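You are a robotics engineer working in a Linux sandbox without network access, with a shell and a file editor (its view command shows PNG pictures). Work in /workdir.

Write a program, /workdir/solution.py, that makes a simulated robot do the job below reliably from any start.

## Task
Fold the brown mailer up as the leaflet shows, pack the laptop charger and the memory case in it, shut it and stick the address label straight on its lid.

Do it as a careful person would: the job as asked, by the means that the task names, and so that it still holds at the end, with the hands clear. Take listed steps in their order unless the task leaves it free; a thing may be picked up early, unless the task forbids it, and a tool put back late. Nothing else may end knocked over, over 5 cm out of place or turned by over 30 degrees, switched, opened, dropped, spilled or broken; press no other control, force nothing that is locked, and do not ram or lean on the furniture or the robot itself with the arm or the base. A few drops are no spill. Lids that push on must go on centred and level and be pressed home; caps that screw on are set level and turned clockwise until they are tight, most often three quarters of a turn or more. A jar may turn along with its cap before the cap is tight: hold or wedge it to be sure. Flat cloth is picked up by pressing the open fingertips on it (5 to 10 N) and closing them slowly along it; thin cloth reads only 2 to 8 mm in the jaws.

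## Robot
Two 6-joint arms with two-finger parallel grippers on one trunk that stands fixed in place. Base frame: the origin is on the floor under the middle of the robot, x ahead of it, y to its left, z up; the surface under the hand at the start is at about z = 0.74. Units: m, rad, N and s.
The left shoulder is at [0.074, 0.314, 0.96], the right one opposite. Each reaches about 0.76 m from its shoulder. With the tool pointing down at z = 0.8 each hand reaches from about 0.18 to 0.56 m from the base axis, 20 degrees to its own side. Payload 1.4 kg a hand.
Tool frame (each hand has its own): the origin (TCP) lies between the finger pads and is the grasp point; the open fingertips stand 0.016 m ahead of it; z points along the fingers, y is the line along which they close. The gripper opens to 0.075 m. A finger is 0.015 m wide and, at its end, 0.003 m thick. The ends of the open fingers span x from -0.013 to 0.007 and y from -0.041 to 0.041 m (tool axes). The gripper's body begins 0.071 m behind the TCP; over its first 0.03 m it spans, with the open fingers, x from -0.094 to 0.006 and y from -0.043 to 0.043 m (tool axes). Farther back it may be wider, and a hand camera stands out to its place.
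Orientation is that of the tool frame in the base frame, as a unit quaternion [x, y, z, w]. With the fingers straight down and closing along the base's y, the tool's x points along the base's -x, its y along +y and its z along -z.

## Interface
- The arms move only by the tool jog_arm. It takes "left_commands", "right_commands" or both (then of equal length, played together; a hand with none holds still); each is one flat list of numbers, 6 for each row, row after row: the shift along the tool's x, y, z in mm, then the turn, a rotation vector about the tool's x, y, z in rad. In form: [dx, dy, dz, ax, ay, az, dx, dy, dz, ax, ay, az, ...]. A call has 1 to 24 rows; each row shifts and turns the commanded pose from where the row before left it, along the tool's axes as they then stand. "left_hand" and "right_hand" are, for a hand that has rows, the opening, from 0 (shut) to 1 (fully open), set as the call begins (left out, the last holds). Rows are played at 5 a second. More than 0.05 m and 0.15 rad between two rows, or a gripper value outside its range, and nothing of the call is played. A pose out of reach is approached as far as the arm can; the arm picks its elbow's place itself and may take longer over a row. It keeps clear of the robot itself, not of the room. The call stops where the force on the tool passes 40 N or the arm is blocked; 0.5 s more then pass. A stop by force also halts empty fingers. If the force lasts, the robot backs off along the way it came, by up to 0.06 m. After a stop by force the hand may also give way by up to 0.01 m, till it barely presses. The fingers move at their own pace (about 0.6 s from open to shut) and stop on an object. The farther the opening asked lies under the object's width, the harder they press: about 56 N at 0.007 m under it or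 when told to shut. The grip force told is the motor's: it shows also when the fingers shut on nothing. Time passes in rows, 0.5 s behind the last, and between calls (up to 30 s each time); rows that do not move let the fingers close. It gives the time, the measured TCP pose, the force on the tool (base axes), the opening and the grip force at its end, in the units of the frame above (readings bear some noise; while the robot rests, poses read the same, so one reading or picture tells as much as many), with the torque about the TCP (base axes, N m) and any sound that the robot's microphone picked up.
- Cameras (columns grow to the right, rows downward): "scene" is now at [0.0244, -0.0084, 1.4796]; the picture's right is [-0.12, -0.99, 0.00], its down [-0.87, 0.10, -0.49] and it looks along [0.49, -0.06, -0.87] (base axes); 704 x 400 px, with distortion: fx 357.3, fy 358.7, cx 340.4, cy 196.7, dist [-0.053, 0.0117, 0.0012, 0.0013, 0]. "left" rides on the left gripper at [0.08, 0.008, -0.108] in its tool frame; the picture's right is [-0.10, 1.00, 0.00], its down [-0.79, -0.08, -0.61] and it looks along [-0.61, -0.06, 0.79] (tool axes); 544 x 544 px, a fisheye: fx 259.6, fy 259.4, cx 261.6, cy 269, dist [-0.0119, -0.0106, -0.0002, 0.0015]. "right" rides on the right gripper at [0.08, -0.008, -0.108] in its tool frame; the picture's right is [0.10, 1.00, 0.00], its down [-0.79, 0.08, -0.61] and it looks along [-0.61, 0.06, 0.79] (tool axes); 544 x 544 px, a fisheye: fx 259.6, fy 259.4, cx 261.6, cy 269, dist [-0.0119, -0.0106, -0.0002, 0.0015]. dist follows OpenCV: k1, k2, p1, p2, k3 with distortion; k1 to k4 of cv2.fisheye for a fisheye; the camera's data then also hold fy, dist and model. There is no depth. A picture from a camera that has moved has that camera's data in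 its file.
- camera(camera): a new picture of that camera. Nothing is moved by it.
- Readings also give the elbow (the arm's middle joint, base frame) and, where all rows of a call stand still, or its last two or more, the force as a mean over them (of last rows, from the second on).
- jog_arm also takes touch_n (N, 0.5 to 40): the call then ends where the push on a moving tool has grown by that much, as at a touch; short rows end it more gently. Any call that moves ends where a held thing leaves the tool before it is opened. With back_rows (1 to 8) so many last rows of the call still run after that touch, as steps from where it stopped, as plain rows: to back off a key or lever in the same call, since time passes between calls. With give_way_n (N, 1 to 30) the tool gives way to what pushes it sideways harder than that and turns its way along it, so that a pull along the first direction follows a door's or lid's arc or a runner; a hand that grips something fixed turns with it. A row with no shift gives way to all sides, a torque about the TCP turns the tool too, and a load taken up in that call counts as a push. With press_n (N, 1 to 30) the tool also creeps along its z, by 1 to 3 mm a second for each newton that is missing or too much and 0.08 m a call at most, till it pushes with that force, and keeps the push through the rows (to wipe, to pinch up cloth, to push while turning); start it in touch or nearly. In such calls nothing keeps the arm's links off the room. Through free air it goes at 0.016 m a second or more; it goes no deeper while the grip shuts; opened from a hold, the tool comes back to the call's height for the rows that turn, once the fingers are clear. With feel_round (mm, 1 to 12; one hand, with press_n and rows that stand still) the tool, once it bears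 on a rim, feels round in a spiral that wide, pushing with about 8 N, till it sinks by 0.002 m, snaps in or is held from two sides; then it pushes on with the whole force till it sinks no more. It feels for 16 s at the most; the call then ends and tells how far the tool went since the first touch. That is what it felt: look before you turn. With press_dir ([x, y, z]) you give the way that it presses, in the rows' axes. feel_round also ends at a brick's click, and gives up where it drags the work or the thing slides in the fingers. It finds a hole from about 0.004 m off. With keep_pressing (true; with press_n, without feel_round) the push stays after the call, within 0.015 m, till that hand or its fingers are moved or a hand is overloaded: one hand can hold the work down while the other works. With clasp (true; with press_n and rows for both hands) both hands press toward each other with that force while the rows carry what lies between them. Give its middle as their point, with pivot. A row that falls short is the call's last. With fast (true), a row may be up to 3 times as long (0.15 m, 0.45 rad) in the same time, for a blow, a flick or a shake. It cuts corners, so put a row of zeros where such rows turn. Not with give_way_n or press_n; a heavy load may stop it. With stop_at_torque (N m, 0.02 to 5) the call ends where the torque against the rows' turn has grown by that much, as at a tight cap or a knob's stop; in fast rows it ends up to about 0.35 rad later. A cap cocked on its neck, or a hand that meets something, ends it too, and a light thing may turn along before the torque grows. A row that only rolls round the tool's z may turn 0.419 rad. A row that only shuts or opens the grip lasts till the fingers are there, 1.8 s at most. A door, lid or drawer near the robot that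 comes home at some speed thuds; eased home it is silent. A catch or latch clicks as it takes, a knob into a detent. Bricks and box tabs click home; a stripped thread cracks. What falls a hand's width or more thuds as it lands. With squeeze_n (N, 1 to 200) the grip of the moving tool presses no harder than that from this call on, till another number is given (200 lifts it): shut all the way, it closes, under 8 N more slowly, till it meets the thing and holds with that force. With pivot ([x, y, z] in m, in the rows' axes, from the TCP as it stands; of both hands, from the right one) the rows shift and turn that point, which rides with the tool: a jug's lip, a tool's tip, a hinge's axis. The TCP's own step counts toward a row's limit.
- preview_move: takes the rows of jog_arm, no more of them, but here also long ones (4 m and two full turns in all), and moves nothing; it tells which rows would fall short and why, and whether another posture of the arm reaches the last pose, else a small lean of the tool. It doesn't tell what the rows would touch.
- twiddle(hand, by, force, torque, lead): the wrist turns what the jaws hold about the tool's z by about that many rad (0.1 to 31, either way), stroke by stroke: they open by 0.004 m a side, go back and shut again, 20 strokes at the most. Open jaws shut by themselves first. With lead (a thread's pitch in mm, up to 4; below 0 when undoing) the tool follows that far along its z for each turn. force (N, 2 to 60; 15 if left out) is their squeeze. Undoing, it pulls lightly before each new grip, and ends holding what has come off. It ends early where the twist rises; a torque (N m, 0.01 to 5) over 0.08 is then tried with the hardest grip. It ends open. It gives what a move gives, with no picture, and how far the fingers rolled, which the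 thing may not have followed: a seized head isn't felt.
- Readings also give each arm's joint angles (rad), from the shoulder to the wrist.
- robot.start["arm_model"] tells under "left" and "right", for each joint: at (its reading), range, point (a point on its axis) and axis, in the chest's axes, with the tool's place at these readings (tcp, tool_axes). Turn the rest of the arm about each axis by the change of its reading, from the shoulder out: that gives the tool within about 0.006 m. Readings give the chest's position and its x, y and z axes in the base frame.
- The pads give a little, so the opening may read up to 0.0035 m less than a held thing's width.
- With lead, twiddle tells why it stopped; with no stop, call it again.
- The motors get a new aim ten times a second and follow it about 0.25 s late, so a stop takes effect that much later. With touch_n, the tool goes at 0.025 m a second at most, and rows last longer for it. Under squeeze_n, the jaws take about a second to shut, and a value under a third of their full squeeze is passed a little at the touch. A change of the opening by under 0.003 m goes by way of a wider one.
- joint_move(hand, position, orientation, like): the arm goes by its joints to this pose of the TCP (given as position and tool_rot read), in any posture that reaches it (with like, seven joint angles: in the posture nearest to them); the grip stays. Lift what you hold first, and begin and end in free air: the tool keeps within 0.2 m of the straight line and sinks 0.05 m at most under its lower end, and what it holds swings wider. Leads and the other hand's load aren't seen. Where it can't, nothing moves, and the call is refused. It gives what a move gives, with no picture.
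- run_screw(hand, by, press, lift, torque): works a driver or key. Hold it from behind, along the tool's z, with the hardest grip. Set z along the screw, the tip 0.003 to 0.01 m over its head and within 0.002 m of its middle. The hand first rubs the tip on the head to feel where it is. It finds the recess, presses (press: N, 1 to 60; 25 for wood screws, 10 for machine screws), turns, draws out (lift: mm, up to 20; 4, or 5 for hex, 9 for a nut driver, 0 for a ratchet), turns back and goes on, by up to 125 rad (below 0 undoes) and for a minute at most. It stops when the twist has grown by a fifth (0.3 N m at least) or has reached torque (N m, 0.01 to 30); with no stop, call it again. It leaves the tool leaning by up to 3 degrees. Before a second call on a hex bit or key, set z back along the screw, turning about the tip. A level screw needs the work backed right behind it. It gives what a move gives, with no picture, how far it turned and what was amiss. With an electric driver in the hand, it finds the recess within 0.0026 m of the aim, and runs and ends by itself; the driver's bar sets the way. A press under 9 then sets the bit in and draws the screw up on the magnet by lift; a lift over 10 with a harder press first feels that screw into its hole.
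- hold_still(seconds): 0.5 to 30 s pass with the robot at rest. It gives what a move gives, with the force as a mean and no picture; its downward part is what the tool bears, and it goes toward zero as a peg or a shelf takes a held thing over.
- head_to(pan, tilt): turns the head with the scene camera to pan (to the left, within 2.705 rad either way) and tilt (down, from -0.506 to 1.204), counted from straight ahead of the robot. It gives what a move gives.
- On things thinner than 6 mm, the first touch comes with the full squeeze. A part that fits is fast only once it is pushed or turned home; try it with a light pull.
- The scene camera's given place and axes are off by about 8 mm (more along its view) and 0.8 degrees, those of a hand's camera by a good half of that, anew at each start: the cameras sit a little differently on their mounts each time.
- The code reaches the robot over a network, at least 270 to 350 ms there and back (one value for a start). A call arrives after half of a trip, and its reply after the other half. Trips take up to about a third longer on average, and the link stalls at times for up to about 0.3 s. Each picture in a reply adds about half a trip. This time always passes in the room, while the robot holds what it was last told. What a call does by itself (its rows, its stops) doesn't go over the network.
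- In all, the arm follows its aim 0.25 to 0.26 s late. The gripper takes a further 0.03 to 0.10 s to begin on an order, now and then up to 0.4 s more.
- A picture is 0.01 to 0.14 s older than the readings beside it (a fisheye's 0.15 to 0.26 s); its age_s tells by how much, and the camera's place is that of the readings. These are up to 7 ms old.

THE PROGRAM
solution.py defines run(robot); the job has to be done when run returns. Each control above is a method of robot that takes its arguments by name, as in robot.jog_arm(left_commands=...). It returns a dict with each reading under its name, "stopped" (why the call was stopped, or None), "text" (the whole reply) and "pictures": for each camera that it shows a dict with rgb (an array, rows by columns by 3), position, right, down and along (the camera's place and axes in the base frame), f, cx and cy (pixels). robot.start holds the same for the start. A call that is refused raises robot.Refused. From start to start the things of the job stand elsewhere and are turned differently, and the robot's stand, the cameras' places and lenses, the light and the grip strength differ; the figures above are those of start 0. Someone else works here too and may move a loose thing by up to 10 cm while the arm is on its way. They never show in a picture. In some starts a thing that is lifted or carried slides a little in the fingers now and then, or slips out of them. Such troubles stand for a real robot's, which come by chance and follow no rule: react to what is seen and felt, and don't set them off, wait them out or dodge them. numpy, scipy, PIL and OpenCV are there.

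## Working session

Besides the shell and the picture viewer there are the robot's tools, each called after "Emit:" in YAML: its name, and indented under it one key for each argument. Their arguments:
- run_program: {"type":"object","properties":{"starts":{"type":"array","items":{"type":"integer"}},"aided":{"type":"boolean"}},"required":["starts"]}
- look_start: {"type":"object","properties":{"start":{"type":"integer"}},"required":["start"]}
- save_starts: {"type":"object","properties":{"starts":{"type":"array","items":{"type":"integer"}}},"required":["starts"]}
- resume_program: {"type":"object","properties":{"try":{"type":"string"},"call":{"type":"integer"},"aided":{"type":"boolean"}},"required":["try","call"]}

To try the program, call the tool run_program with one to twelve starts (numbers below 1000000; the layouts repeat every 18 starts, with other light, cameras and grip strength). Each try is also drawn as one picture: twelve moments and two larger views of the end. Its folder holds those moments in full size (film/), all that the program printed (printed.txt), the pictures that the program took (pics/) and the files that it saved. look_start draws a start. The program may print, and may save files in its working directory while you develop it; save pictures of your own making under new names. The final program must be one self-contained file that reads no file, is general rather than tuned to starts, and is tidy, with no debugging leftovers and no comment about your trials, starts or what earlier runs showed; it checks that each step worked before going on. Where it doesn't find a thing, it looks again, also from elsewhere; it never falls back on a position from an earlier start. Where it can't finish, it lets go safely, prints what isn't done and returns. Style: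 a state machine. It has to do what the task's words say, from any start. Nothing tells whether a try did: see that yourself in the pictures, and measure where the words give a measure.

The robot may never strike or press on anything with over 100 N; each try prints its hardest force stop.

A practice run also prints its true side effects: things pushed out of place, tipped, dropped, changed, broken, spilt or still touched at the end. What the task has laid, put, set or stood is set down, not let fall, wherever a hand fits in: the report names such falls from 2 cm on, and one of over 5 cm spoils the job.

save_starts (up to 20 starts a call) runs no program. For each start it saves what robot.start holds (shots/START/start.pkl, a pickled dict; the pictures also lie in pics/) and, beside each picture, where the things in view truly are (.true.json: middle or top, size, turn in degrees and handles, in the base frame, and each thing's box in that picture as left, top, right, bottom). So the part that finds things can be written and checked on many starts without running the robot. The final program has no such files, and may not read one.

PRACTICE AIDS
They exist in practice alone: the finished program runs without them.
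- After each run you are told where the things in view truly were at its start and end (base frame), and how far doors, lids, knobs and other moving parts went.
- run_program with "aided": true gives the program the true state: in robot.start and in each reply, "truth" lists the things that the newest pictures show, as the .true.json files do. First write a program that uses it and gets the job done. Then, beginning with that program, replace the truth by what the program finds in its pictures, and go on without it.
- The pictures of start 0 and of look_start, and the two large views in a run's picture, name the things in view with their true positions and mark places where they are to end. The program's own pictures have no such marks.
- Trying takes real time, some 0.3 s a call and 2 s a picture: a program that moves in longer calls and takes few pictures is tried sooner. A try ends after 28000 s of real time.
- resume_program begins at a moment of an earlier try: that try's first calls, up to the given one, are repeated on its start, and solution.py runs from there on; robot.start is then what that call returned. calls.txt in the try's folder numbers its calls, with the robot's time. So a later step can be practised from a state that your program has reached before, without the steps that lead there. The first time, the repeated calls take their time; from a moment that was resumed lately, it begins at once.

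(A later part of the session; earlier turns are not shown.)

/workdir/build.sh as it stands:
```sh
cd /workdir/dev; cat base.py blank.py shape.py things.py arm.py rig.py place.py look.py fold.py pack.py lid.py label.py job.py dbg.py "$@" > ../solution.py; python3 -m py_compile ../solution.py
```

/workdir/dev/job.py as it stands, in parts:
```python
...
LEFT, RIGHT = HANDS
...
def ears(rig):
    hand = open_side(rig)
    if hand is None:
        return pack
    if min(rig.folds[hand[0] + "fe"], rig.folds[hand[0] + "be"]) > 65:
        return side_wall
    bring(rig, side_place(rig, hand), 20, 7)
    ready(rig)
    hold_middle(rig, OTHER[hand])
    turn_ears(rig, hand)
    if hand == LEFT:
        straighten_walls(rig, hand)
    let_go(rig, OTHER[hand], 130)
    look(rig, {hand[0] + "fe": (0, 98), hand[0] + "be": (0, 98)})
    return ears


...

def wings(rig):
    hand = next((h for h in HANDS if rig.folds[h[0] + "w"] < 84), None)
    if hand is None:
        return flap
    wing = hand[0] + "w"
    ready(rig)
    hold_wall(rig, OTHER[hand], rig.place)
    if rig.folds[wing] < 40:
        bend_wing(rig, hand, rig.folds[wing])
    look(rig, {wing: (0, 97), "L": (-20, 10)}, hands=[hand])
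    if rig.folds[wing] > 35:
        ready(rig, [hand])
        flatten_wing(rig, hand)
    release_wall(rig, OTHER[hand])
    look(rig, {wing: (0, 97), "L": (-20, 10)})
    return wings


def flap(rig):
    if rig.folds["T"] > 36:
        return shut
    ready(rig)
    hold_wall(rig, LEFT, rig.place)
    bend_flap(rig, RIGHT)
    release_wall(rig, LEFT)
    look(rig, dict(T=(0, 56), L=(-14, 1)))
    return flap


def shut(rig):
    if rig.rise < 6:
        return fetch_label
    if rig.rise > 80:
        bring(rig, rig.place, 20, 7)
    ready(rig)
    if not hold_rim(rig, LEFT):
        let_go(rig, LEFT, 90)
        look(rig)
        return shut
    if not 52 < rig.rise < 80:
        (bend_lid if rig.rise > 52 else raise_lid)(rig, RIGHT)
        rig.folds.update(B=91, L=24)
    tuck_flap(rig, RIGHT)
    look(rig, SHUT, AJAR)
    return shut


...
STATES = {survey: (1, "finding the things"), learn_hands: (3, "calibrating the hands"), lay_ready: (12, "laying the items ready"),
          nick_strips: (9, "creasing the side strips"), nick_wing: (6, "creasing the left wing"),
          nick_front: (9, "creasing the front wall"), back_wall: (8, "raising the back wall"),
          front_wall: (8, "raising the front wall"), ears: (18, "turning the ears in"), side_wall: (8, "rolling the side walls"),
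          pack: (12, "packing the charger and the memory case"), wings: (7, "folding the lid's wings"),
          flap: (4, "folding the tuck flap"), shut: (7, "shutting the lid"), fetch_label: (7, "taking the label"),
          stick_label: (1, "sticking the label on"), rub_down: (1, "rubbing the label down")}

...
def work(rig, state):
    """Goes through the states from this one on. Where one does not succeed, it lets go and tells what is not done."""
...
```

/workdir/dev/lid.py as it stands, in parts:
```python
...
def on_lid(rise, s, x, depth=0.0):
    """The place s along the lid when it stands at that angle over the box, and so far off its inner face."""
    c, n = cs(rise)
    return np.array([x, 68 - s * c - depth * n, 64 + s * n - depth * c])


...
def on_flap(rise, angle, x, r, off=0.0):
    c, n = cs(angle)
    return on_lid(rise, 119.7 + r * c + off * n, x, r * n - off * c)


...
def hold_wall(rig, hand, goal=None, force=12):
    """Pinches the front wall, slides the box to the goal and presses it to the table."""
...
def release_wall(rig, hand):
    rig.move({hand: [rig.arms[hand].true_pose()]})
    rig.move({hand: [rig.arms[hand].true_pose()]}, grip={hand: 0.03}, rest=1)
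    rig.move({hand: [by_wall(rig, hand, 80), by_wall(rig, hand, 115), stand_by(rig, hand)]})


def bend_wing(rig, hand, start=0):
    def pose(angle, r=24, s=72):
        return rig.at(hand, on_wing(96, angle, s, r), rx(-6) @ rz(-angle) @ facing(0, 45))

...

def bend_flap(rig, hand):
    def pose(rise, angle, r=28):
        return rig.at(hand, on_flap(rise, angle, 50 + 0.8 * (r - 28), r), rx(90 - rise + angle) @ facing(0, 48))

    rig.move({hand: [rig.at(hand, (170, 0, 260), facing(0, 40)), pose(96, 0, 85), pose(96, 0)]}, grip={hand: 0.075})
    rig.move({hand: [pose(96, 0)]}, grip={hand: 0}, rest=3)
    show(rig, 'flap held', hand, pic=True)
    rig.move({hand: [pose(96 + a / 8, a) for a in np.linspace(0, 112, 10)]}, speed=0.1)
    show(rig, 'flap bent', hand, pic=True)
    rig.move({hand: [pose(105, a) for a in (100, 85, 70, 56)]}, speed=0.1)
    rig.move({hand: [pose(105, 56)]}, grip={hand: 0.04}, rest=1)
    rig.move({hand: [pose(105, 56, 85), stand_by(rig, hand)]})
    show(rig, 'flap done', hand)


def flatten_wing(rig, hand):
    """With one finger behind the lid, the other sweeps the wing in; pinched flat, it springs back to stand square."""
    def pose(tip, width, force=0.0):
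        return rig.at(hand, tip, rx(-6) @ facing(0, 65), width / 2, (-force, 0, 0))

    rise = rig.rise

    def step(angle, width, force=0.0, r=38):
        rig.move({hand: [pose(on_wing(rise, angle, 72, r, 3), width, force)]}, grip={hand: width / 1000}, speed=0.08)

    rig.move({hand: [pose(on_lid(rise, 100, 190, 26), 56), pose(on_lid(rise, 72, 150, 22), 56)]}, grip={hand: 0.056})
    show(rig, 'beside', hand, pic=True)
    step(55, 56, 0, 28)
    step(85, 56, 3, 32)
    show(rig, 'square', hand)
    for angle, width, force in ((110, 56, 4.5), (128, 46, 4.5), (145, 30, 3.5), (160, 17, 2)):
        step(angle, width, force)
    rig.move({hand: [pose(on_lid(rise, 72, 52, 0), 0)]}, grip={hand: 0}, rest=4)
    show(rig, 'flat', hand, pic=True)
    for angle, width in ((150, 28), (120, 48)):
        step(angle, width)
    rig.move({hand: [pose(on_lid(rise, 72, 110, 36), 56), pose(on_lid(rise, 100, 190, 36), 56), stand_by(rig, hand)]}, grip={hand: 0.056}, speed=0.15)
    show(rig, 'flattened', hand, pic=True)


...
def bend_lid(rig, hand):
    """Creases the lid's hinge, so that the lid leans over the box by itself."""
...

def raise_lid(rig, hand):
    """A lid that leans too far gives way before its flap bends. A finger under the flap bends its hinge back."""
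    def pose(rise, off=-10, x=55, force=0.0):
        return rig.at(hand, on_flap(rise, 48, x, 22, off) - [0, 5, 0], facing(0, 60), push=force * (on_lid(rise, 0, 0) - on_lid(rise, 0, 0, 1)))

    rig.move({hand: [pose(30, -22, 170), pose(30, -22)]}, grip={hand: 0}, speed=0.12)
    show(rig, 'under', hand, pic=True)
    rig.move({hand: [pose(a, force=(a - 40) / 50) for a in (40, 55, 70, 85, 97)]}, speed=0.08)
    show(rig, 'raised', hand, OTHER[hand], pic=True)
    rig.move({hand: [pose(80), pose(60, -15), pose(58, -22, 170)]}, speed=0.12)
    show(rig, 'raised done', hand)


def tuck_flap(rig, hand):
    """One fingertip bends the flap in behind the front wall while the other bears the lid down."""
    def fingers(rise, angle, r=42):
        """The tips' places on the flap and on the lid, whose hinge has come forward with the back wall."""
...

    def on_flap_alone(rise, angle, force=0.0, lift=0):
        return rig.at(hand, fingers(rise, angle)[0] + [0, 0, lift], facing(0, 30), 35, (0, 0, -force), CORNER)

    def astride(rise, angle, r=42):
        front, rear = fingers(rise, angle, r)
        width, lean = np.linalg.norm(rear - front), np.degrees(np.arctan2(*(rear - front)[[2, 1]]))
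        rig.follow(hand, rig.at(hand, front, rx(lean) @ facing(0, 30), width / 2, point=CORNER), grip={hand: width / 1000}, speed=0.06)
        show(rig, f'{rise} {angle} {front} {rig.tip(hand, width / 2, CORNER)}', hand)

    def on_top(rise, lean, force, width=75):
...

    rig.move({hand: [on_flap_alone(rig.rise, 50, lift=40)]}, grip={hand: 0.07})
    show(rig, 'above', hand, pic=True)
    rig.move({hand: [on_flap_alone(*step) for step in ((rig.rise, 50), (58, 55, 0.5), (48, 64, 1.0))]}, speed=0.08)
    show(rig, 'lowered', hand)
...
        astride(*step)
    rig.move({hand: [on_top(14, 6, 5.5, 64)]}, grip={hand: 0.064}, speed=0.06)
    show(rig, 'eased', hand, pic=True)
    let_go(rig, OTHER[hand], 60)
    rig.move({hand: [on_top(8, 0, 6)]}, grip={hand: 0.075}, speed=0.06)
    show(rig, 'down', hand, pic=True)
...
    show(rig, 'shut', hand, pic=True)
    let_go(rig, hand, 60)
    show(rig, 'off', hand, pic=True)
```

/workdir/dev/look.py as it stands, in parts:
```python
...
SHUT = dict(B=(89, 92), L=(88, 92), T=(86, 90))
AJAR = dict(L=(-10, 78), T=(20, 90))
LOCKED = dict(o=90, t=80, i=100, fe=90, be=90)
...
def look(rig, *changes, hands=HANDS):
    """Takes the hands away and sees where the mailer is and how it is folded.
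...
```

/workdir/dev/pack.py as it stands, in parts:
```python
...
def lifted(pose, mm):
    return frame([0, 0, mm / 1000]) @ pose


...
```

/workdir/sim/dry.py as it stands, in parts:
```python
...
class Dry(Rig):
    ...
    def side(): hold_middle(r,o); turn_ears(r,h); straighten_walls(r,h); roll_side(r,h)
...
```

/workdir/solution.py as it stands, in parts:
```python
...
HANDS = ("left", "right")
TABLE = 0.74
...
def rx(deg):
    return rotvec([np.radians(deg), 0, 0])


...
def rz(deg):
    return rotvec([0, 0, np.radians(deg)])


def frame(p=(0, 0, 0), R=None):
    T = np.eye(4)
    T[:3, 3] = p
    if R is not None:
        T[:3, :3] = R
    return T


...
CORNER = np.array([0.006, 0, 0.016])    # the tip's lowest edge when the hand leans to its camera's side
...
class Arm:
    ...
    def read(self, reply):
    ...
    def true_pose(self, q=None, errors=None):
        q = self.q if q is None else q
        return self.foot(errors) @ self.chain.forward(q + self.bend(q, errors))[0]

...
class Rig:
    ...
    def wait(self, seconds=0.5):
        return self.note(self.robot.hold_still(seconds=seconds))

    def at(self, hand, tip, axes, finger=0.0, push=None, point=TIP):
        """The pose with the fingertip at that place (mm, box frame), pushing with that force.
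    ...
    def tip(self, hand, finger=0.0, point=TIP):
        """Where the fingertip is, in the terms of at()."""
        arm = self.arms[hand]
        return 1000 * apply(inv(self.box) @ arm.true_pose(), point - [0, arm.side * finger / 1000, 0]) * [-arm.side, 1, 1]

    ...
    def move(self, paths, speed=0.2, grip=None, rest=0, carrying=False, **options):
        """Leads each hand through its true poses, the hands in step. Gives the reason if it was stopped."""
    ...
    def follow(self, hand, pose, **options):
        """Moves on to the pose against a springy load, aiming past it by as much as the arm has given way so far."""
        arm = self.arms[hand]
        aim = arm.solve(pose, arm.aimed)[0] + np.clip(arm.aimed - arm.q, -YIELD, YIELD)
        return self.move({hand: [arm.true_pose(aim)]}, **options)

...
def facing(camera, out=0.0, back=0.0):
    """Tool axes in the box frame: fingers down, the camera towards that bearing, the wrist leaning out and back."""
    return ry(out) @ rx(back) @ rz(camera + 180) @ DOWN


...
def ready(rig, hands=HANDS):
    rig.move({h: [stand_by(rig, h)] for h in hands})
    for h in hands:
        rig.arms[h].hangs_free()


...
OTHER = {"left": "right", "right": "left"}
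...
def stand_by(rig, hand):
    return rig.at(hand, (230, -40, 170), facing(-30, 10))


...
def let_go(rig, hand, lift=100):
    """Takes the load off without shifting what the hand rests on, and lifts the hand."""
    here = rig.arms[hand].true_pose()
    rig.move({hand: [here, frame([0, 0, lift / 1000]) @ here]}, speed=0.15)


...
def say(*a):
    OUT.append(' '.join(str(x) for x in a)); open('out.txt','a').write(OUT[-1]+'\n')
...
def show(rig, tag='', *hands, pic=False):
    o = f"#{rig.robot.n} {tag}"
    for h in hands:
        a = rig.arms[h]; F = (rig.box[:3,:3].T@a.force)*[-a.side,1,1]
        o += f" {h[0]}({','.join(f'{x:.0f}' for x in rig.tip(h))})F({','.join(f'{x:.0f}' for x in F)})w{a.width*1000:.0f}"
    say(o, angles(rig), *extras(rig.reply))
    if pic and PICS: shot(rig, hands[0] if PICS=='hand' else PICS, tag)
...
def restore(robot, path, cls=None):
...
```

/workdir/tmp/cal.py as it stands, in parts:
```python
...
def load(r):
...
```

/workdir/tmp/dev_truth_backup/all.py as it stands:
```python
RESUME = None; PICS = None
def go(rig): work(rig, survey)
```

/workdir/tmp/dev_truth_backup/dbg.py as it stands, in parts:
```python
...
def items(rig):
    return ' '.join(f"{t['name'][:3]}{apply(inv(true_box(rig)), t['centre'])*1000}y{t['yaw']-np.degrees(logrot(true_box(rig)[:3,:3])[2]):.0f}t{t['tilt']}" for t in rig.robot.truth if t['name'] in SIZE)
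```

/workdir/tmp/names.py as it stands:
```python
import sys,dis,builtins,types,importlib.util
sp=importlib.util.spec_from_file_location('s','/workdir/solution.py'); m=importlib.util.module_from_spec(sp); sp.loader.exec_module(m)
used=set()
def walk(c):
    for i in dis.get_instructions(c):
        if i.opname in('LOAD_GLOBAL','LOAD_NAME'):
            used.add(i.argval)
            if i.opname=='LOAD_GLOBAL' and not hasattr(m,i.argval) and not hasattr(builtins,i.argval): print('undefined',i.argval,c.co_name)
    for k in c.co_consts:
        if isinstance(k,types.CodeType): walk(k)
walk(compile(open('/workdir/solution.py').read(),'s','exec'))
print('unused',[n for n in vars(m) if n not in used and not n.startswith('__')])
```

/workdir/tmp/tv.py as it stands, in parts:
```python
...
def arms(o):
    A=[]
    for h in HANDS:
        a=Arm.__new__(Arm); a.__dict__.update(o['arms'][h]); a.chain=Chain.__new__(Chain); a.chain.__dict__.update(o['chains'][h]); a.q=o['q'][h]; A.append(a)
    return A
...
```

```bash
cd /workdir; cp dev/lid.py tmp/lid_old.py; python3 - <<'E'
def sub(path, old, new, n=1):
    s=open(path).read(); assert s.count(old)>=1, (path, old); open(path,'w').write(s.replace(old,new) if n==0 else s.replace(old,new,n))
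s=open('dev/lid.py').read()
a=s.index('def bend_flap'); b=s.index('def flatten_wing')
old_bend=s[a:b].replace('def bend_flap','def old_bend_flap')
s=s[:a]+'''def bend_flap(rig, hand):
    """One hand pinches the lid from the side. The other folds the flap far over, so that it springs back to stand square."""
    holder, rise = OTHER[hand], rig.rise

    def beside(out):
        return rig.at(holder, on_lid(rise, 66 + 0.55 * out, 72 + out), rx(90 - rise) @ facing(0, 60))

    def pose(angle, force=0.0, off=4, r=42):
        push = force * (on_flap(rise, angle, 0, 0) - on_flap(rise, angle, 0, 0, 1))
        return rig.at(hand, on_flap(rise, angle, 0, r, off), rx(np.interp(angle, (0, 90, 160), (-10, 12, 42))) @ facing(0, 32), push=push)

    start = max(0, rig.folds["T"] - 20)
    rig.move({holder: [beside(out) for out in (120, 75, 0)]}, grip={holder: 0.075})
    rig.move({holder: [beside(0)]}, grip={holder: 0}, rest=3)
    show(rig, 'lid held', holder, pic=True)
    rig.move({hand: [rig.at(hand, (150, 20, 270), facing(0, 38)), pose(start, 0, 15, 95), pose(start, 0, 20)]}, grip={hand: 0})
    show(rig, 'behind', hand, pic=True)
    for angles in ((start, start + 25, max(start + 30, 60), 90), (110, 128, 145, 160)):
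        rig.move({hand: [pose(a, min(a / 22, 4)) for a in angles]}, speed=0.08)
        show(rig, f'flap {pose(angles[-1])[:3, 3] * 1000 - rig.arms[hand].true_pose()[:3, 3] * 1000}', hand, holder, pic=True)
    rig.wait(10)
    rig.move({hand: [pose(a) for a in (140, 120, 100, 80)] + [pose(70, 0, 40), stand_by(rig, hand)]}, speed=0.15)
    rig.move({holder: [beside(0)]}, grip={holder: 0.05}, rest=2)
    rig.move({holder: [beside(out) for out in (75, 120)]}, speed=0.12)
    show(rig, 'flap done', hand, pic=True)


'''+s[b:]
s=s.replace('def pose(angle, r=24, s=72):','def pose(angle, r=24, s=65):')
a=s.index('def raise_lid'); b=s.index('def tuck_flap')
s=s[:a]+s[b:]
a=s.index('def tuck_flap')
old_tuck=s[a:].replace('def tuck_flap','def old_tuck_flap')
s=s[:a]+'''def tuck_flap(rig, hand):
    """One fingertip bears the lid down while the other keeps the flap bent in, so that it passes behind the front wall."""
    def fingers(rise, angle, r=42):
        """The tips' places on the flap and on the lid, whose hinge has come forward with the back wall."""
        return on_flap(rise, angle, -15, r, 1.5) - [0, 7, 0], on_lid(rise, 70, -15, -1.5) - [0, 7, 0]

    def astride(rise, angle, r=42):
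        """The pose with the tips at those places, and the opening."""
        front, rear = fingers(rise, angle, r)
        width, lean = min(75, np.linalg.norm(rear - front)), np.degrees(np.arctan2(*(rear - front)[[2, 1]]))
        return rig.at(hand, front, rx(lean) @ facing(0, 30), width / 2, point=CORNER), width / 1000

    def on_top(rise, lean, force, width=75):
        return rig.at(hand, fingers(rise, 0)[1], rx(lean) @ facing(0, 30), -width / 2, (0, 0, -force), CORNER)

    above = astride(rig.rise + 3, 72)[0]
    rig.move({hand: [above @ frame([0, 0, -0.06]), above @ frame([0, 0, -0.015])]}, grip={hand: 0.075})
    show(rig, 'above', hand, pic=True)
    steps = [(62, 85), (54, 92), (47, 100), (40, 106), (32, 107), (25, 105), (20, 104, 33), (16, 102, 25)]
    for step in steps:
        pose, width = astride(min(step[0], rig.rise), *step[1:])
        rig.follow(hand, pose, grip={hand: width}, speed=0.06)
        show(rig, f'{step} {rig.tip(hand, width * 500, CORNER) - fingers(*step)[0]}', hand)
    rig.move({hand: [on_top(14, 6, 5.5, 64)]}, grip={hand: 0.064}, speed=0.06)
    show(rig, 'eased', hand, pic=True)
    let_go(rig, OTHER[hand], 60)
    rig.move({hand: [on_top(8, 0, 6)]}, grip={hand: 0.075}, speed=0.06)
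    show(rig, 'down', hand, pic=True)
    rig.move({hand: [on_top(0, 0, 9)]}, speed=0.06, rest=5)
    show(rig, 'shut', hand, pic=True)
    let_go(rig, hand, 60)
    show(rig, 'off', hand, pic=True)
'''
open('dev/lid.py','w').write(s)
j=open('dev/job.py').read()
a=j.index('def wings'); b=j.index('def flap'); c=j.index('def shut')
w=j[a:b].replace('return flap','return shut')
j=j[:a]+'''def flap(rig):
    if rig.folds["T"] > 72:
        return wings
    ready(rig)
    bend_flap(rig, RIGHT)
    look(rig, dict(T=(0, 110), L=(-20, 10)))
    return flap


'''+w+j[c:]
j=j.replace('''        return pack
    return wings''','''        return pack
    return flap''')
j=j.replace('''    if not 52 < rig.rise < 80:
        (bend_lid if rig.rise > 52 else raise_lid)(rig, RIGHT)
''','''    if rig.rise > 80:
        bend_lid(rig, RIGHT)
''')
j=j.replace('''wings: (7, "folding the lid's wings"),
          flap: (4, "folding the tuck flap"),''','''flap: (4, "folding the tuck flap"),
          wings: (7, "folding the lid's wings"),''')
open('dev/job.py','w').write(j)
sub('dev/look.py','AJAR = dict(L=(-10, 78), T=(20, 90))','AJAR = dict(L=(-10, 78), T=(20, 105))')
open('dev/ab.py','w').write(old_bend+old_tuck+'''

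RESUME = None; PICS = None
def old_flap(rig):
    if rig.folds["T"] > 36:
        return shut
    ready(rig)
    hold_wall(rig, LEFT, rig.place)
    old_bend_flap(rig, RIGHT)
    release_wall(rig, LEFT)
    look(rig, dict(T=(0, 56), L=(-14, 1)))
    return old_flap
_wings, _flap = wings, flap
def ab_wings(rig):
    n = _wings(rig)
    return old_flap if n is shut else ab_wings
def go(rig):
    global flap, tuck_flap, PICS
    y = next(t for t in rig.robot.truth if t['name'] == 'brown mailer')['centre'][1]
    if int(abs(y) * 1000) % 3 == 0:
        say('OLD ORDER'); flap = ab_wings; tuck_flap = old_tuck_flap
        STATES[ab_wings] = (7, 'w'); STATES[old_flap] = (4, 'f')
    _b = bend_flap
    def pics(rig, hand):
        global PICS
        PICS = 'scene'; _b(rig, hand); PICS = None
    globals()['bend_flap'] = pics
    STATES[shut] = (3, 'shutting')
    work(rig, survey)
''')
E
./build.sh ab.py; python3 tmp/names.py; cat > tmp/rl.py <<'E'
import sys,pickle,numpy as np,glob,json
sys.path.insert(0,'.')
import solution as S
from solution import *
S.say=lambda *a: print(*a) if a[0]=='MISS' else None
S.show=lambda *a,**k:None
class R: pass
f='runs/070_start3/cp_wings1.pkl'
d=pickle.load(open(f,'rb'))
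r=R(); r.start=dict(d['rig']['reply']); r.Refused=Exception
rig=restore(r,f)
worst={}
def play(angles,grip,options):
    for h,qs in angles.items():
        a=rig.arms[h]; a.aimed=a.q=qs[-1]
        for q in qs:
            m=np.abs(q[:,None]-a.chain.range).min(1); worst[h]=np.minimum(worst.get(h,9),m)
rig.play=play; rig.wait=lambda s:None
for y in (.02,.06):
  for f,args in ((bend_flap,('right',)),(bend_wing,('left',20)),(bend_wing,('right',0)),(hold_rim,('left',)),(tuck_flap,('right',))):
    rig.box=frame([.357,y,TABLE],rz(-90)); rig.folds.update(B=84,L=-5 if f is not tuck_flap else 31)
    rig.move({h:[stand_by(rig,h)] for h in HANDS}); worst.clear(); f(rig,*args); print(f.__name__,{h:(v*57.3).round() for h,v in worst.items()})
for p in sorted(glob.glob('shots/*/pics/*scene.true.json')+glob.glob('shots/*/*scene.true.json'),key=lambda p:int(p.split('/')[1]))[:18]:
    T=json.load(open(p)); T=T if isinstance(T,list) else next(v for v in T.values() if isinstance(v,list)); print(p.split('/')[1],[int(abs(t['centre'][1])*1000)%3 for t in T if t['name']=='brown mailer'],end=' ')
E
python3 tmp/rl.py
```

```text
unused ['os', 'run', '_flap']
bend_flap {'left': array([142.,  79.,  65.,   2.,  29.,  18.]), 'right': array([126.,  65.,  32.,   2.,  31.,  29.])}
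bend_wing {'left': array([132.,  79.,  48.,  28.,  48.,  55.])}
bend_wing {'right': array([127.,  81.,  51.,  15.,  43.,  30.])}
hold_rim {'left': array([159.,  88.,  31.,  31.,  37.,  57.])}
MISS right 0 17 [ 32.6  55.3  34.4  85.6  52.4 -41.7]
MISS right 1 14 [ 36.3  59.5  34.4  85.7  51.7 -42.2]
tuck_flap {'right': array([117.,  58.,  32.,   2.,  49.,  65.]), 'left': array([160.,  90.,  63.,  13.,  79.,  69.])}
MISS left 0 5 [ -11.    36.8   75.1   85.7   35.  -103.4]
MISS left 1 5 [ -11.    36.8   75.1   85.7   35.  -103.4]
bend_flap {'left': array([137.,  78.,  65.,   2.,  29.,  14.]), 'right': array([122.,  66.,  32.,  15.,  54.,  52.])}
bend_wing {'left': array([137.,  78.,  44.,  25.,  47.,  46.])}
bend_wing {'right': array([124.,  84.,  54.,  21.,  43.,  38.])}
hold_rim {'left': array([153.,  88.,  33.,  29.,  34.,  43.])}
MISS right 0 13 [ 33.1  57.3  34.4  85.7  40.4 -51.7]
MISS right 1 12 [ 36.5  61.5  34.4  85.7  38.8 -53.6]
tuck_flap {'right': array([114.,  56.,  32.,   2.,  37.,  64.]), 'left': array([152.,  90.,  62.,  11.,  79.,  60.])}
0 [1] 1 [2] 2 [1] 3 [1] 4 [1] 5 [2] 6 [2] 7 [0] 8 [1] 9 [2] 10 [1] 11 [1] 12 [2] 13 [2] 14 [2] 15 [0] 16 [2] 17 [0] 
```

```bash
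cd /workdir; python3 - <<'E'
def sub(path, old, new, n=1):
    s=open(path).read(); assert s.count(old)>=1, (path, old); open(path,'w').write(s.replace(old,new) if n==0 else s.replace(old,new,n))
sub('dev/lid.py','on_lid(rise, 70, -15, -1.5) - [0, 7, 0]','on_lid(rise, np.interp(rise, (44, 62), (70, 102)), -15, -1.5) - [0, 7, 0]')
sub('dev/lid.py','on_lid(rise, 66 + 0.55 * out, 72 + out), rx(90 - rise) @ facing(0, 60))','on_lid(rise, 64 + 0.6 * out, 72 + out), rx(90 - rise) @ facing(0, 52))')
sub('dev/lid.py','''    above = astride(rig.rise + 3, 72)[0]
    rig.move({hand: [above @ frame([0, 0, -0.06]), above @ frame([0, 0, -0.015])]}, grip={hand: 0.075})''','''    above, width = astride(rig.rise, 85)
    rig.move({hand: [lifted(above, 70), lifted(above, 22)]}, grip={hand: width + 0.006})''')
E
./build.sh ab.py; python3 tmp/rl.py | cut -c1-150 | head -14
```

```text
bend_flap {'left': array([145.,  80.,  66.,   2.,  36.,  22.]), 'right': array([126.,  65.,  32.,   2.,  31.,  29.])}
bend_wing {'left': array([132.,  79.,  48.,  28.,  48.,  55.])}
bend_wing {'right': array([127.,  81.,  51.,  15.,  43.,  30.])}
hold_rim {'left': array([159.,  88.,  31.,  31.,  37.,  57.])}
tuck_flap {'right': array([117.,  88.,  53.,  27.,  65.,  72.]), 'left': array([160.,  90.,  63.,  13.,  79.,  69.])}
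MISS left 0 4 [ -8.3  35.8  72.   85.7  41.7 -99.3]
MISS left 1 4 [ -8.3  35.7  72.   85.7  41.7 -99.3]
bend_flap {'left': array([140.,  79.,  66.,   2.,  36.,  19.]), 'right': array([122.,  66.,  32.,  15.,  54.,  52.])}
bend_wing {'left': array([137.,  78.,  44.,  25.,  47.,  46.])}
bend_wing {'right': array([124.,  84.,  54.,  21.,  43.,  38.])}
hold_rim {'left': array([153.,  88.,  33.,  29.,  34.,  43.])}
tuck_flap {'right': array([114.,  83.,  57.,  25.,  66.,  76.]), 'left': array([152.,  90.,  62.,  11.,  79.,  60.])}
0 [1] 1 [2] 2 [1] 3 [1] 4 [1] 5 [2] 6 [2] 7 [0] 8 [1] 9 [2] 10 [1] 11 [1] 12 [2] 13 [2] 14 [2] 15 [0] 16 [2] 17 [0] 
```

```bash
cd /workdir && ls && wc -l dev/*.py solution.py && cat dev/ab.py | head -80
```

```text
__pycache__
build.sh
dev
pics
runs
shots
sim
solution.py
start0
tmp
    77 dev/ab.py
     2 dev/all.py
   148 dev/arm.py
   179 dev/base.py
   129 dev/blank.py
    93 dev/dbg.py
    56 dev/exp1.py
    33 dev/exp2.py
    32 dev/exp3.py
    17 dev/exp4.py
    11 dev/exp5.py
     9 dev/exp6.py
    12 dev/exp7.py
     7 dev/exp8.py
   231 dev/fold.py
   307 dev/job.py
   145 dev/label.py
   175 dev/lid.py
   124 dev/look.py
   159 dev/pack.py
    80 dev/place.py
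   140 dev/rig.py
   203 dev/shape.py
    92 dev/things.py
    32 dev/truth.py
    10 dev/x.py
  2282 solution.py
  4785 total
def old_bend_flap(rig, hand):
    def pose(rise, angle, r=28):
        return rig.at(hand, on_flap(rise, angle, 50 + 0.8 * (r - 28), r), rx(90 - rise + angle) @ facing(0, 48))

    rig.move({hand: [rig.at(hand, (170, 0, 260), facing(0, 40)), pose(96, 0, 85), pose(96, 0)]}, grip={hand: 0.075})
    rig.move({hand: [pose(96, 0)]}, grip={hand: 0}, rest=3)
    show(rig, 'flap held', hand, pic=True)
    rig.move({hand: [pose(96 + a / 8, a) for a in np.linspace(0, 112, 10)]}, speed=0.1)
    show(rig, 'flap bent', hand, pic=True)
    rig.move({hand: [pose(105, a) for a in (100, 85, 70, 56)]}, speed=0.1)
    rig.move({hand: [pose(105, 56)]}, grip={hand: 0.04}, rest=1)
    rig.move({hand: [pose(105, 56, 85), stand_by(rig, hand)]})
    show(rig, 'flap done', hand)


def old_tuck_flap(rig, hand):
    """One fingertip bends the flap in behind the front wall while the other bears the lid down."""
    def fingers(rise, angle, r=42):
        """The tips' places on the flap and on the lid, whose hinge has come forward with the back wall."""
        return on_flap(rise, angle, -15, r, 1.5) - [0, 7, 0], on_lid(rise, 70, -15, -1.5) - [0, 7, 0]

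    def on_flap_alone(rise, angle, force=0.0, lift=0):
        return rig.at(hand, fingers(rise, angle)[0] + [0, 0, lift], facing(0, 30), 35, (0, 0, -force), CORNER)

    def astride(rise, angle, r=42):
        front, rear = fingers(rise, angle, r)
        width, lean = np.linalg.norm(rear - front), np.degrees(np.arctan2(*(rear - front)[[2, 1]]))
        rig.follow(hand, rig.at(hand, front, rx(lean) @ facing(0, 30), width / 2, point=CORNER), grip={hand: width / 1000}, speed=0.06)
        show(rig, f'{rise} {angle} {front} {rig.tip(hand, width / 2, CORNER)}', hand)

    def on_top(rise, lean, force, width=75):
        return rig.at(hand, fingers(rise, 0)[1], rx(lean) @ facing(0, 30), -width / 2, (0, 0, -force), CORNER)

    rig.move({hand: [on_flap_alone(rig.rise, 50, lift=40)]}, grip={hand: 0.07})
    show(rig, 'above', hand, pic=True)
    rig.move({hand: [on_flap_alone(*step) for step in ((rig.rise, 50), (58, 55, 0.5), (48, 64, 1.0))]}, speed=0.08)
    show(rig, 'lowered', hand)
    for step in ((45, 80), (43, 94), (42, 107), (41, 109), (39, 109), (31, 106), (25, 105), (20, 104, 33), (16, 102, 25)):
        astride(*step)
    rig.move({hand: [on_top(14, 6, 5.5, 64)]}, grip={hand: 0.064}, speed=0.06)
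    show(rig, 'eased', hand, pic=True)
    let_go(rig, OTHER[hand], 60)
    rig.move({hand: [on_top(8, 0, 6)]}, grip={hand: 0.075}, speed=0.06)
    show(rig, 'down', hand, pic=True)
    rig.move({hand: [on_top(0, 0, 9)]}, speed=0.06, rest=5)
    show(rig, 'shut', hand, pic=True)
    let_go(rig, hand, 60)
    show(rig, 'off', hand, pic=True)


RESUME = None; PICS = None
def old_flap(rig):
    if rig.folds["T"] > 36:
        return shut
    ready(rig)
    hold_wall(rig, LEFT, rig.place)
    old_bend_flap(rig, RIGHT)
    release_wall(rig, LEFT)
    look(rig, dict(T=(0, 56), L=(-14, 1)))
    return old_flap
_wings, _flap = wings, flap
def ab_wings(rig):
    n = _wings(rig)
    return old_flap if n is shut else ab_wings
def go(rig):
    global flap, tuck_flap, PICS
    y = next(t for t in rig.robot.truth if t['name'] == 'brown mailer')['centre'][1]
    if int(abs(y) * 1000) % 3 == 0:
        say('OLD ORDER'); flap = ab_wings; tuck_flap = old_tuck_flap
        STATES[ab_wings] = (7, 'w'); STATES[old_flap] = (4, 'f')
    _b = bend_flap
    def pics(rig, hand):
        global PICS
        PICS = 'scene'; _b(rig, hand); PICS = None
    globals()['bend_flap'] = pics
    STATES[shut] = (3, 'shutting')
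    work(rig, survey)
```

```bash
cd /workdir && ./build.sh ab.py && python3 tmp/names.py | tail -5
```

```text
unused ['os', 'run', '_flap']
```

Emit:
run_program:
  starts: [18,21,23,24,25,26,28,30,31,33,34,35]
  aided: true

```text
start 18: the program ran to its end; ended at 829 s after 298 calls; force stops 0; side effects: none; picture: runs/074_start18/film.png
truly, at the start (base frame, m): brown mailer middle [0.357, 0.085, 0.741], turned -102.0 degrees; laptop charger middle [0.408, 0.353, 0.751], turned -169.0 degrees; brown mailer inside top [0.361, 0.084, 0.743], turned -102.0 degrees; memory case middle [0.593, 0.279, 0.748], turned -109.0 degrees; address label middle [0.578, -0.356, 0.815], turned -89.0 degrees; yellow plug middle [0.268, 0.625, 0.746], turned -90.0 degrees; red plug middle [0.269, 0.515, 0.745], turned -90.0 degrees; orange plug middle [0.27, 0.68, 0.744], turned -90.0 degrees; brown mailer right front ear middle [0.241, -0.015, 0.741], turned to -0.0 degrees (shut 90.0, open 0.0); brown mailer right wall top middle [0.322, -0.076, 0.741], turned to 0.0 degrees (shut 90.0, open 0.0); brown mailer right inner wall middle [0.314, -0.109, 0.741], turned to 0.0 degrees (shut 90.0, open 0.0); brown mailer right outer wall middle [0.329, -0.042, 0.741], turned to 0.0 degrees (shut 90.0, open 0.0); yellow lead middle [0.42, 0.625, 0.743]; red lead middle [0.42, 0.515, 0.743]; orange lead middle [0.42, 0.678, 0.743]; brown mailer right back ear middle [0.42, -0.054, 0.741], turned to 0.0 degrees (shut 90.0, open 0.0)
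truly, at the end (base frame, m): brown mailer middle [0.352, 0.013, 0.741], turned -91.0 degrees; laptop charger middle [0.281, 0.308, 0.751], turned 91.0 degrees; brown mailer inside top [0.356, 0.013, 0.743], turned -91.0 degrees; memory case middle [0.455, 0.277, 0.748], turned -89.0 degrees; address label middle [0.578, -0.356, 0.815], turned -89.0 degrees; red plug middle [0.269, 0.515, 0.745], turned -90.0 degrees; red lead middle [0.42, 0.515, 0.743]; new keyboard middle [0.41, -0.565, 0.751], turned 0.0 degrees; yellow plug middle [0.268, 0.625, 0.746], turned -90.0 degrees; brown mailer left inner wall middle [0.355, 0.211, 0.751], turned to 15.9 degrees (shut 90.0, open 0.0); brown mailer right inner wall middle [0.349, -0.185, 0.75], turned to 15.9 degrees (shut 90.0, open 0.0); yellow lead middle [0.42, 0.625, 0.743]; brown mailer left wall top middle [0.355, 0.178, 0.742], turned to 0.3 degrees (shut 90.0, open 0.0); orange plug middle [0.27, 0.68, 0.744], turned -90.0 degrees; brown mailer left front ear middle [0.275, 0.136, 0.766], turned to 0.0 degrees (shut 90.0, open 0.0); brown mailer left lid wing middle [0.458, 0.119, 0.859], turned to 25.4 degrees (shut 90.0, open 0.0)
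truly, parts that move: brown mailer right front ear turns from 90 (shut) to 0 (open) degrees: -0 at the start, -0 to -0 on the way, 0 at the end; brown mailer right wall top turns from 90 (shut) to 0 (open) degrees: 0 at the start, 0 to 4.9 on the way, 0.2 at the end; brown mailer right inner wall turns from 90 (shut) to 0 (open) degrees: 0 at the start, 0 to 41.3 on the way, 15.9 at the end; brown mailer right outer wall turns from 90 (shut) to 0 (open) degrees: 0 at the start, -0.2 to 0.2 on the way, 0 at the end; brown mailer right back ear turns from 90 (shut) to 0 (open) degrees: 0 at the start, -7 to 0.1 on the way, -6.8 at the end; brown mailer left inner wall turns from 90 (shut) to 0 (open) degrees: 0 at the start, 0 to 41.2 on the way, 15.9 at the end; brown mailer left front ear turns from 90 (shut) to 0 (open) degrees: -0 at the start, -0 to 0.1 on the way, 0 at the end; brown mailer left wall top turns from 90 (shut) to 0 (open) degrees: 0 at the start, 0 to 5.1 on the way, 0.3 at the end
Stopped: raising the front wall does not succeed. Not done: raising the front wall; turning the ears in; rolling the side walls; packing the charger and the memory case; folding the tuck flap; folding the lid's wings; shutting; taking the label; sticking the label on; rubbing the label down.

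start 21: the program ran to its end; ended at 923 s after 336 calls; force stops 0; side effects: none; picture: runs/074_start21/film.png
truly, at the start (base frame, m): brown mailer middle [0.324, -0.01, 0.741], turned -95.0 degrees; laptop charger middle [0.433, 0.318, 0.751], turned 170.0 degrees; brown mailer inside top [0.328, -0.01, 0.743], turned -95.0 degrees; memory case middle [0.579, 0.231, 0.748], turned -113.0 degrees; address label middle [0.456, -0.393, 0.815], turned -114.0 degrees; brown mailer right outer wall middle [0.313, -0.139, 0.741], turned to 0.0 degrees (shut 90.0, open 0.0); brown mailer right wall top middle [0.31, -0.174, 0.741], turned to 0.0 degrees (shut 90.0, open 0.0); brown mailer right inner wall middle [0.308, -0.208, 0.741], turned to 0.0 degrees (shut 90.0, open 0.0); brown mailer right front ear middle [0.222, -0.125, 0.741], turned to -0.0 degrees (shut 90.0, open 0.0); brown mailer right back ear middle [0.405, -0.139, 0.741], turned to 0.0 degrees (shut 90.0, open 0.0); brown mailer left outer wall middle [0.334, 0.12, 0.741], turned to 0.0 degrees (shut 90.0, open 0.0); brown mailer left wall top middle [0.337, 0.154, 0.741], turned to 0.0 degrees (shut 90.0, open 0.0); brown mailer left front ear middle [0.242, 0.119, 0.741], turned to -0.0 degrees (shut 90.0, open 0.0); brown mailer left inner wall middle [0.339, 0.189, 0.741], turned to 0.0 degrees (shut 90.0, open 0.0); brown mailer front wall middle [0.231, -0.002, 0.741], turned to 0.0 degrees (shut 90.0, open 0.0); brown mailer back wall middle [0.416, -0.017, 0.741], turned to -0.0 degrees (shut 90.0, open 0.0)
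truly, at the end (base frame, m): brown mailer middle [0.381, 0.012, 0.741], turned -95.0 degrees; laptop charger middle [0.284, 0.312, 0.751], turned 91.0 degrees; brown mailer inside top [0.385, 0.012, 0.743], turned -95.0 degrees; memory case middle [0.455, 0.278, 0.748], turned -89.0 degrees; address label middle [0.456, -0.393, 0.815], turned -114.0 degrees; red plug middle [0.269, 0.515, 0.745], turned -90.0 degrees; label feeder middle [0.48, -0.404, 0.777], turned -114.0 degrees; red lead middle [0.42, 0.515, 0.743]; new keyboard middle [0.41, -0.565, 0.751], turned 0.0 degrees; yellow plug middle [0.268, 0.625, 0.746], turned -90.0 degrees; brown mailer left inner wall middle [0.398, 0.208, 0.754], turned to 23.8 degrees (shut 90.0, open 0.0); brown mailer right inner wall middle [0.364, -0.185, 0.75], turned to 15.6 degrees (shut 90.0, open 0.0); yellow lead middle [0.42, 0.625, 0.743]; orange plug middle [0.27, 0.68, 0.744], turned -90.0 degrees; brown mailer left front ear middle [0.303, 0.142, 0.755], turned to -0.1 degrees (shut 90.0, open 0.0); brown mailer left wall top middle [0.395, 0.176, 0.742], turned to 0.2 degrees (shut 90.0, open 0.0)
truly, parts that move: brown mailer right outer wall turns from 90 (shut) to 0 (open) degrees: 0 at the start, -0.2 to 0.7 on the way, 0 at the end; brown mailer right wall top turns from 90 (shut) to 0 (open) degrees: 0 at the start, 0 to 5.3 on the way, 0.2 at the end; brown mailer right inner wall turns from 90 (shut) to 0 (open) degrees: 0 at the start, 0 to 40.8 on the way, 15.6 at the end; brown mailer right front ear turns from 90 (shut) to 0 (open) degrees: -0 at the start, -0.1 to -0 on the way, -0.1 at the end; brown mailer right back ear turns from 90 (shut) to 0 (open) degrees: 0 at the start, -0.9 to 0.1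 on the way, -0.7 at the end; brown mailer left outer wall turns from 90 (shut) to 0 (open) degrees: 0 at the start, -0.2 to 0.4 on the way, -0 at the end; brown mailer left wall top turns from 90 (shut) to 0 (open) degrees: 0 at the start, -1 to 4.4 on the way, 0.2 at the end; brown mailer left front ear turns from 90 (shut) to 0 (open) degrees: -0 at the start, -0.1 to 0.1 on the way, -0.1 at the end
Stopped: raising the front wall does not succeed. Not done: raising the front wall; turning the ears in; rolling the side walls; packing the charger and the memory case; folding the tuck flap; folding the lid's wings; shutting; taking the label; sticking the label on; rubbing the label down.

start 23: the program ran to its end; ended at 891 s after 321 calls; force stops 0; side effects: none; picture: runs/074_start23/film.png
truly, at the start (base frame, m): brown mailer middle [0.313, 0.056, 0.741], turned -111.0 degrees; laptop charger middle [0.483, 0.305, 0.751], turned 129.0 degrees; brown mailer inside top [0.316, 0.055, 0.743], turned -111.0 degrees; memory case middle [0.296, 0.442, 0.748], turned 133.0 degrees; address label middle [0.527, -0.374, 0.815], turned -65.0 degrees; brown mailer left wall top middle [0.372, 0.21, 0.741], turned to 0.0 degrees (shut 90.0, open 0.0); brown mailer left front ear middle [0.271, 0.203, 0.741], turned to -0.0 degrees (shut 90.0, open 0.0); brown mailer left outer wall middle [0.359, 0.178, 0.741], turned to 0.0 degrees (shut 90.0, open 0.0); brown mailer left inner wall middle [0.384, 0.242, 0.741], turned to 0.0 degrees (shut 90.0, open 0.0); brown mailer right outer wall middle [0.266, -0.065, 0.741], turned to 0.0 degrees (shut 90.0, open 0.0); brown mailer right wall top middle [0.254, -0.098, 0.741], turned to 0.0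 degrees (shut 90.0, open 0.0); brown mailer left back ear middle [0.442, 0.138, 0.741], turned to 0.0 degrees (shut 90.0, open 0.0); brown mailer right front ear middle [0.183, -0.025, 0.741], turned to -0.0 degrees (shut 90.0, open 0.0); brown mailer right back ear middle [0.354, -0.091, 0.741], turned to 0.0 degrees (shut 90.0, open 0.0); brown mailer right inner wall middle [0.241, -0.13, 0.741], turned to 0.0 degrees (shut 90.0, open 0.0); brown mailer front wall middle [0.226, 0.089, 0.741], turned to 0.0 degrees (shut 90.0, open 0.0)
truly, at the end (base frame, m): brown mailer middle [0.386, 0.01, 0.742], turned -98.0 degrees; laptop charger middle [0.483, 0.281, 0.751], turned 114.0 degrees; brown mailer inside top [0.39, 0.009, 0.743], turned -98.0 degrees; memory case middle [0.283, 0.309, 0.748], turned 90.0 degrees; address label middle [0.527, -0.374, 0.815], turned -65.0 degrees; red plug middle [0.269, 0.515, 0.745], turned -90.0 degrees; red lead middle [0.42, 0.515, 0.743]; new keyboard middle [0.41, -0.565, 0.751], turned 0.0 degrees; yellow plug middle [0.268, 0.625, 0.746], turned -90.0 degrees; brown mailer right inner wall middle [0.357, -0.186, 0.75], turned to 16.3 degrees (shut 90.0, open 0.0); brown mailer left inner wall middle [0.415, 0.205, 0.75], turned to 15.4 degrees (shut 90.0, open 0.0); label feeder middle [0.551, -0.363, 0.777], turned -65.0 degrees; yellow lead middle [0.42, 0.625, 0.743]; orange plug middle [0.27, 0.68, 0.744], turned -90.0 degrees; brown mailer left front ear middle [0.315, 0.144, 0.753], turned to -0.0 degrees (shut 90.0, open 0.0); brown mailer right wall top middle [0.361, -0.154, 0.742], turned to 0.1 degrees (shut 90.0, open 0.0)
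truly, parts that move: brown mailer left wall top turns from 90 (shut) to 0 (open) degrees: 0 at the start, -1.1 to 1.8 on the way, 0.2 at the end; brown mailer left front ear turns from 90 (shut) to 0 (open) degrees: -0 at the start, -0 to 0.1 on the way, -0 at the end; brown mailer left outer wall turns from 90 (shut) to 0 (open) degrees: 0 at the start, -0.1 to 0.2 on the way, 0 at the end; brown mailer left inner wall turns from 90 (shut) to 0 (open) degrees: 0 at the start, 0 to 41.8 on the way, 15.4 at the end; brown mailer right outer wall turns from 90 (shut) to 0 (open) degrees: 0 at the start, -0.1 to 0.7 on the way, -0 at the end; brown mailer right wall top turns from 90 (shut) to 0 (open) degrees: 0 at the start, -1.3 to 0.9 on the way, 0.1 at the end; brown mailer left back ear turns from 90 (shut) to 0 (open) degrees: 0 at the start, -10 to 1.4 on the way, 0.9 at the end; brown mailer right front ear turns from 90 (shut) to 0 (open) degrees: -0 at the start, -0.1 to -0 on the way, -0.1 at the end
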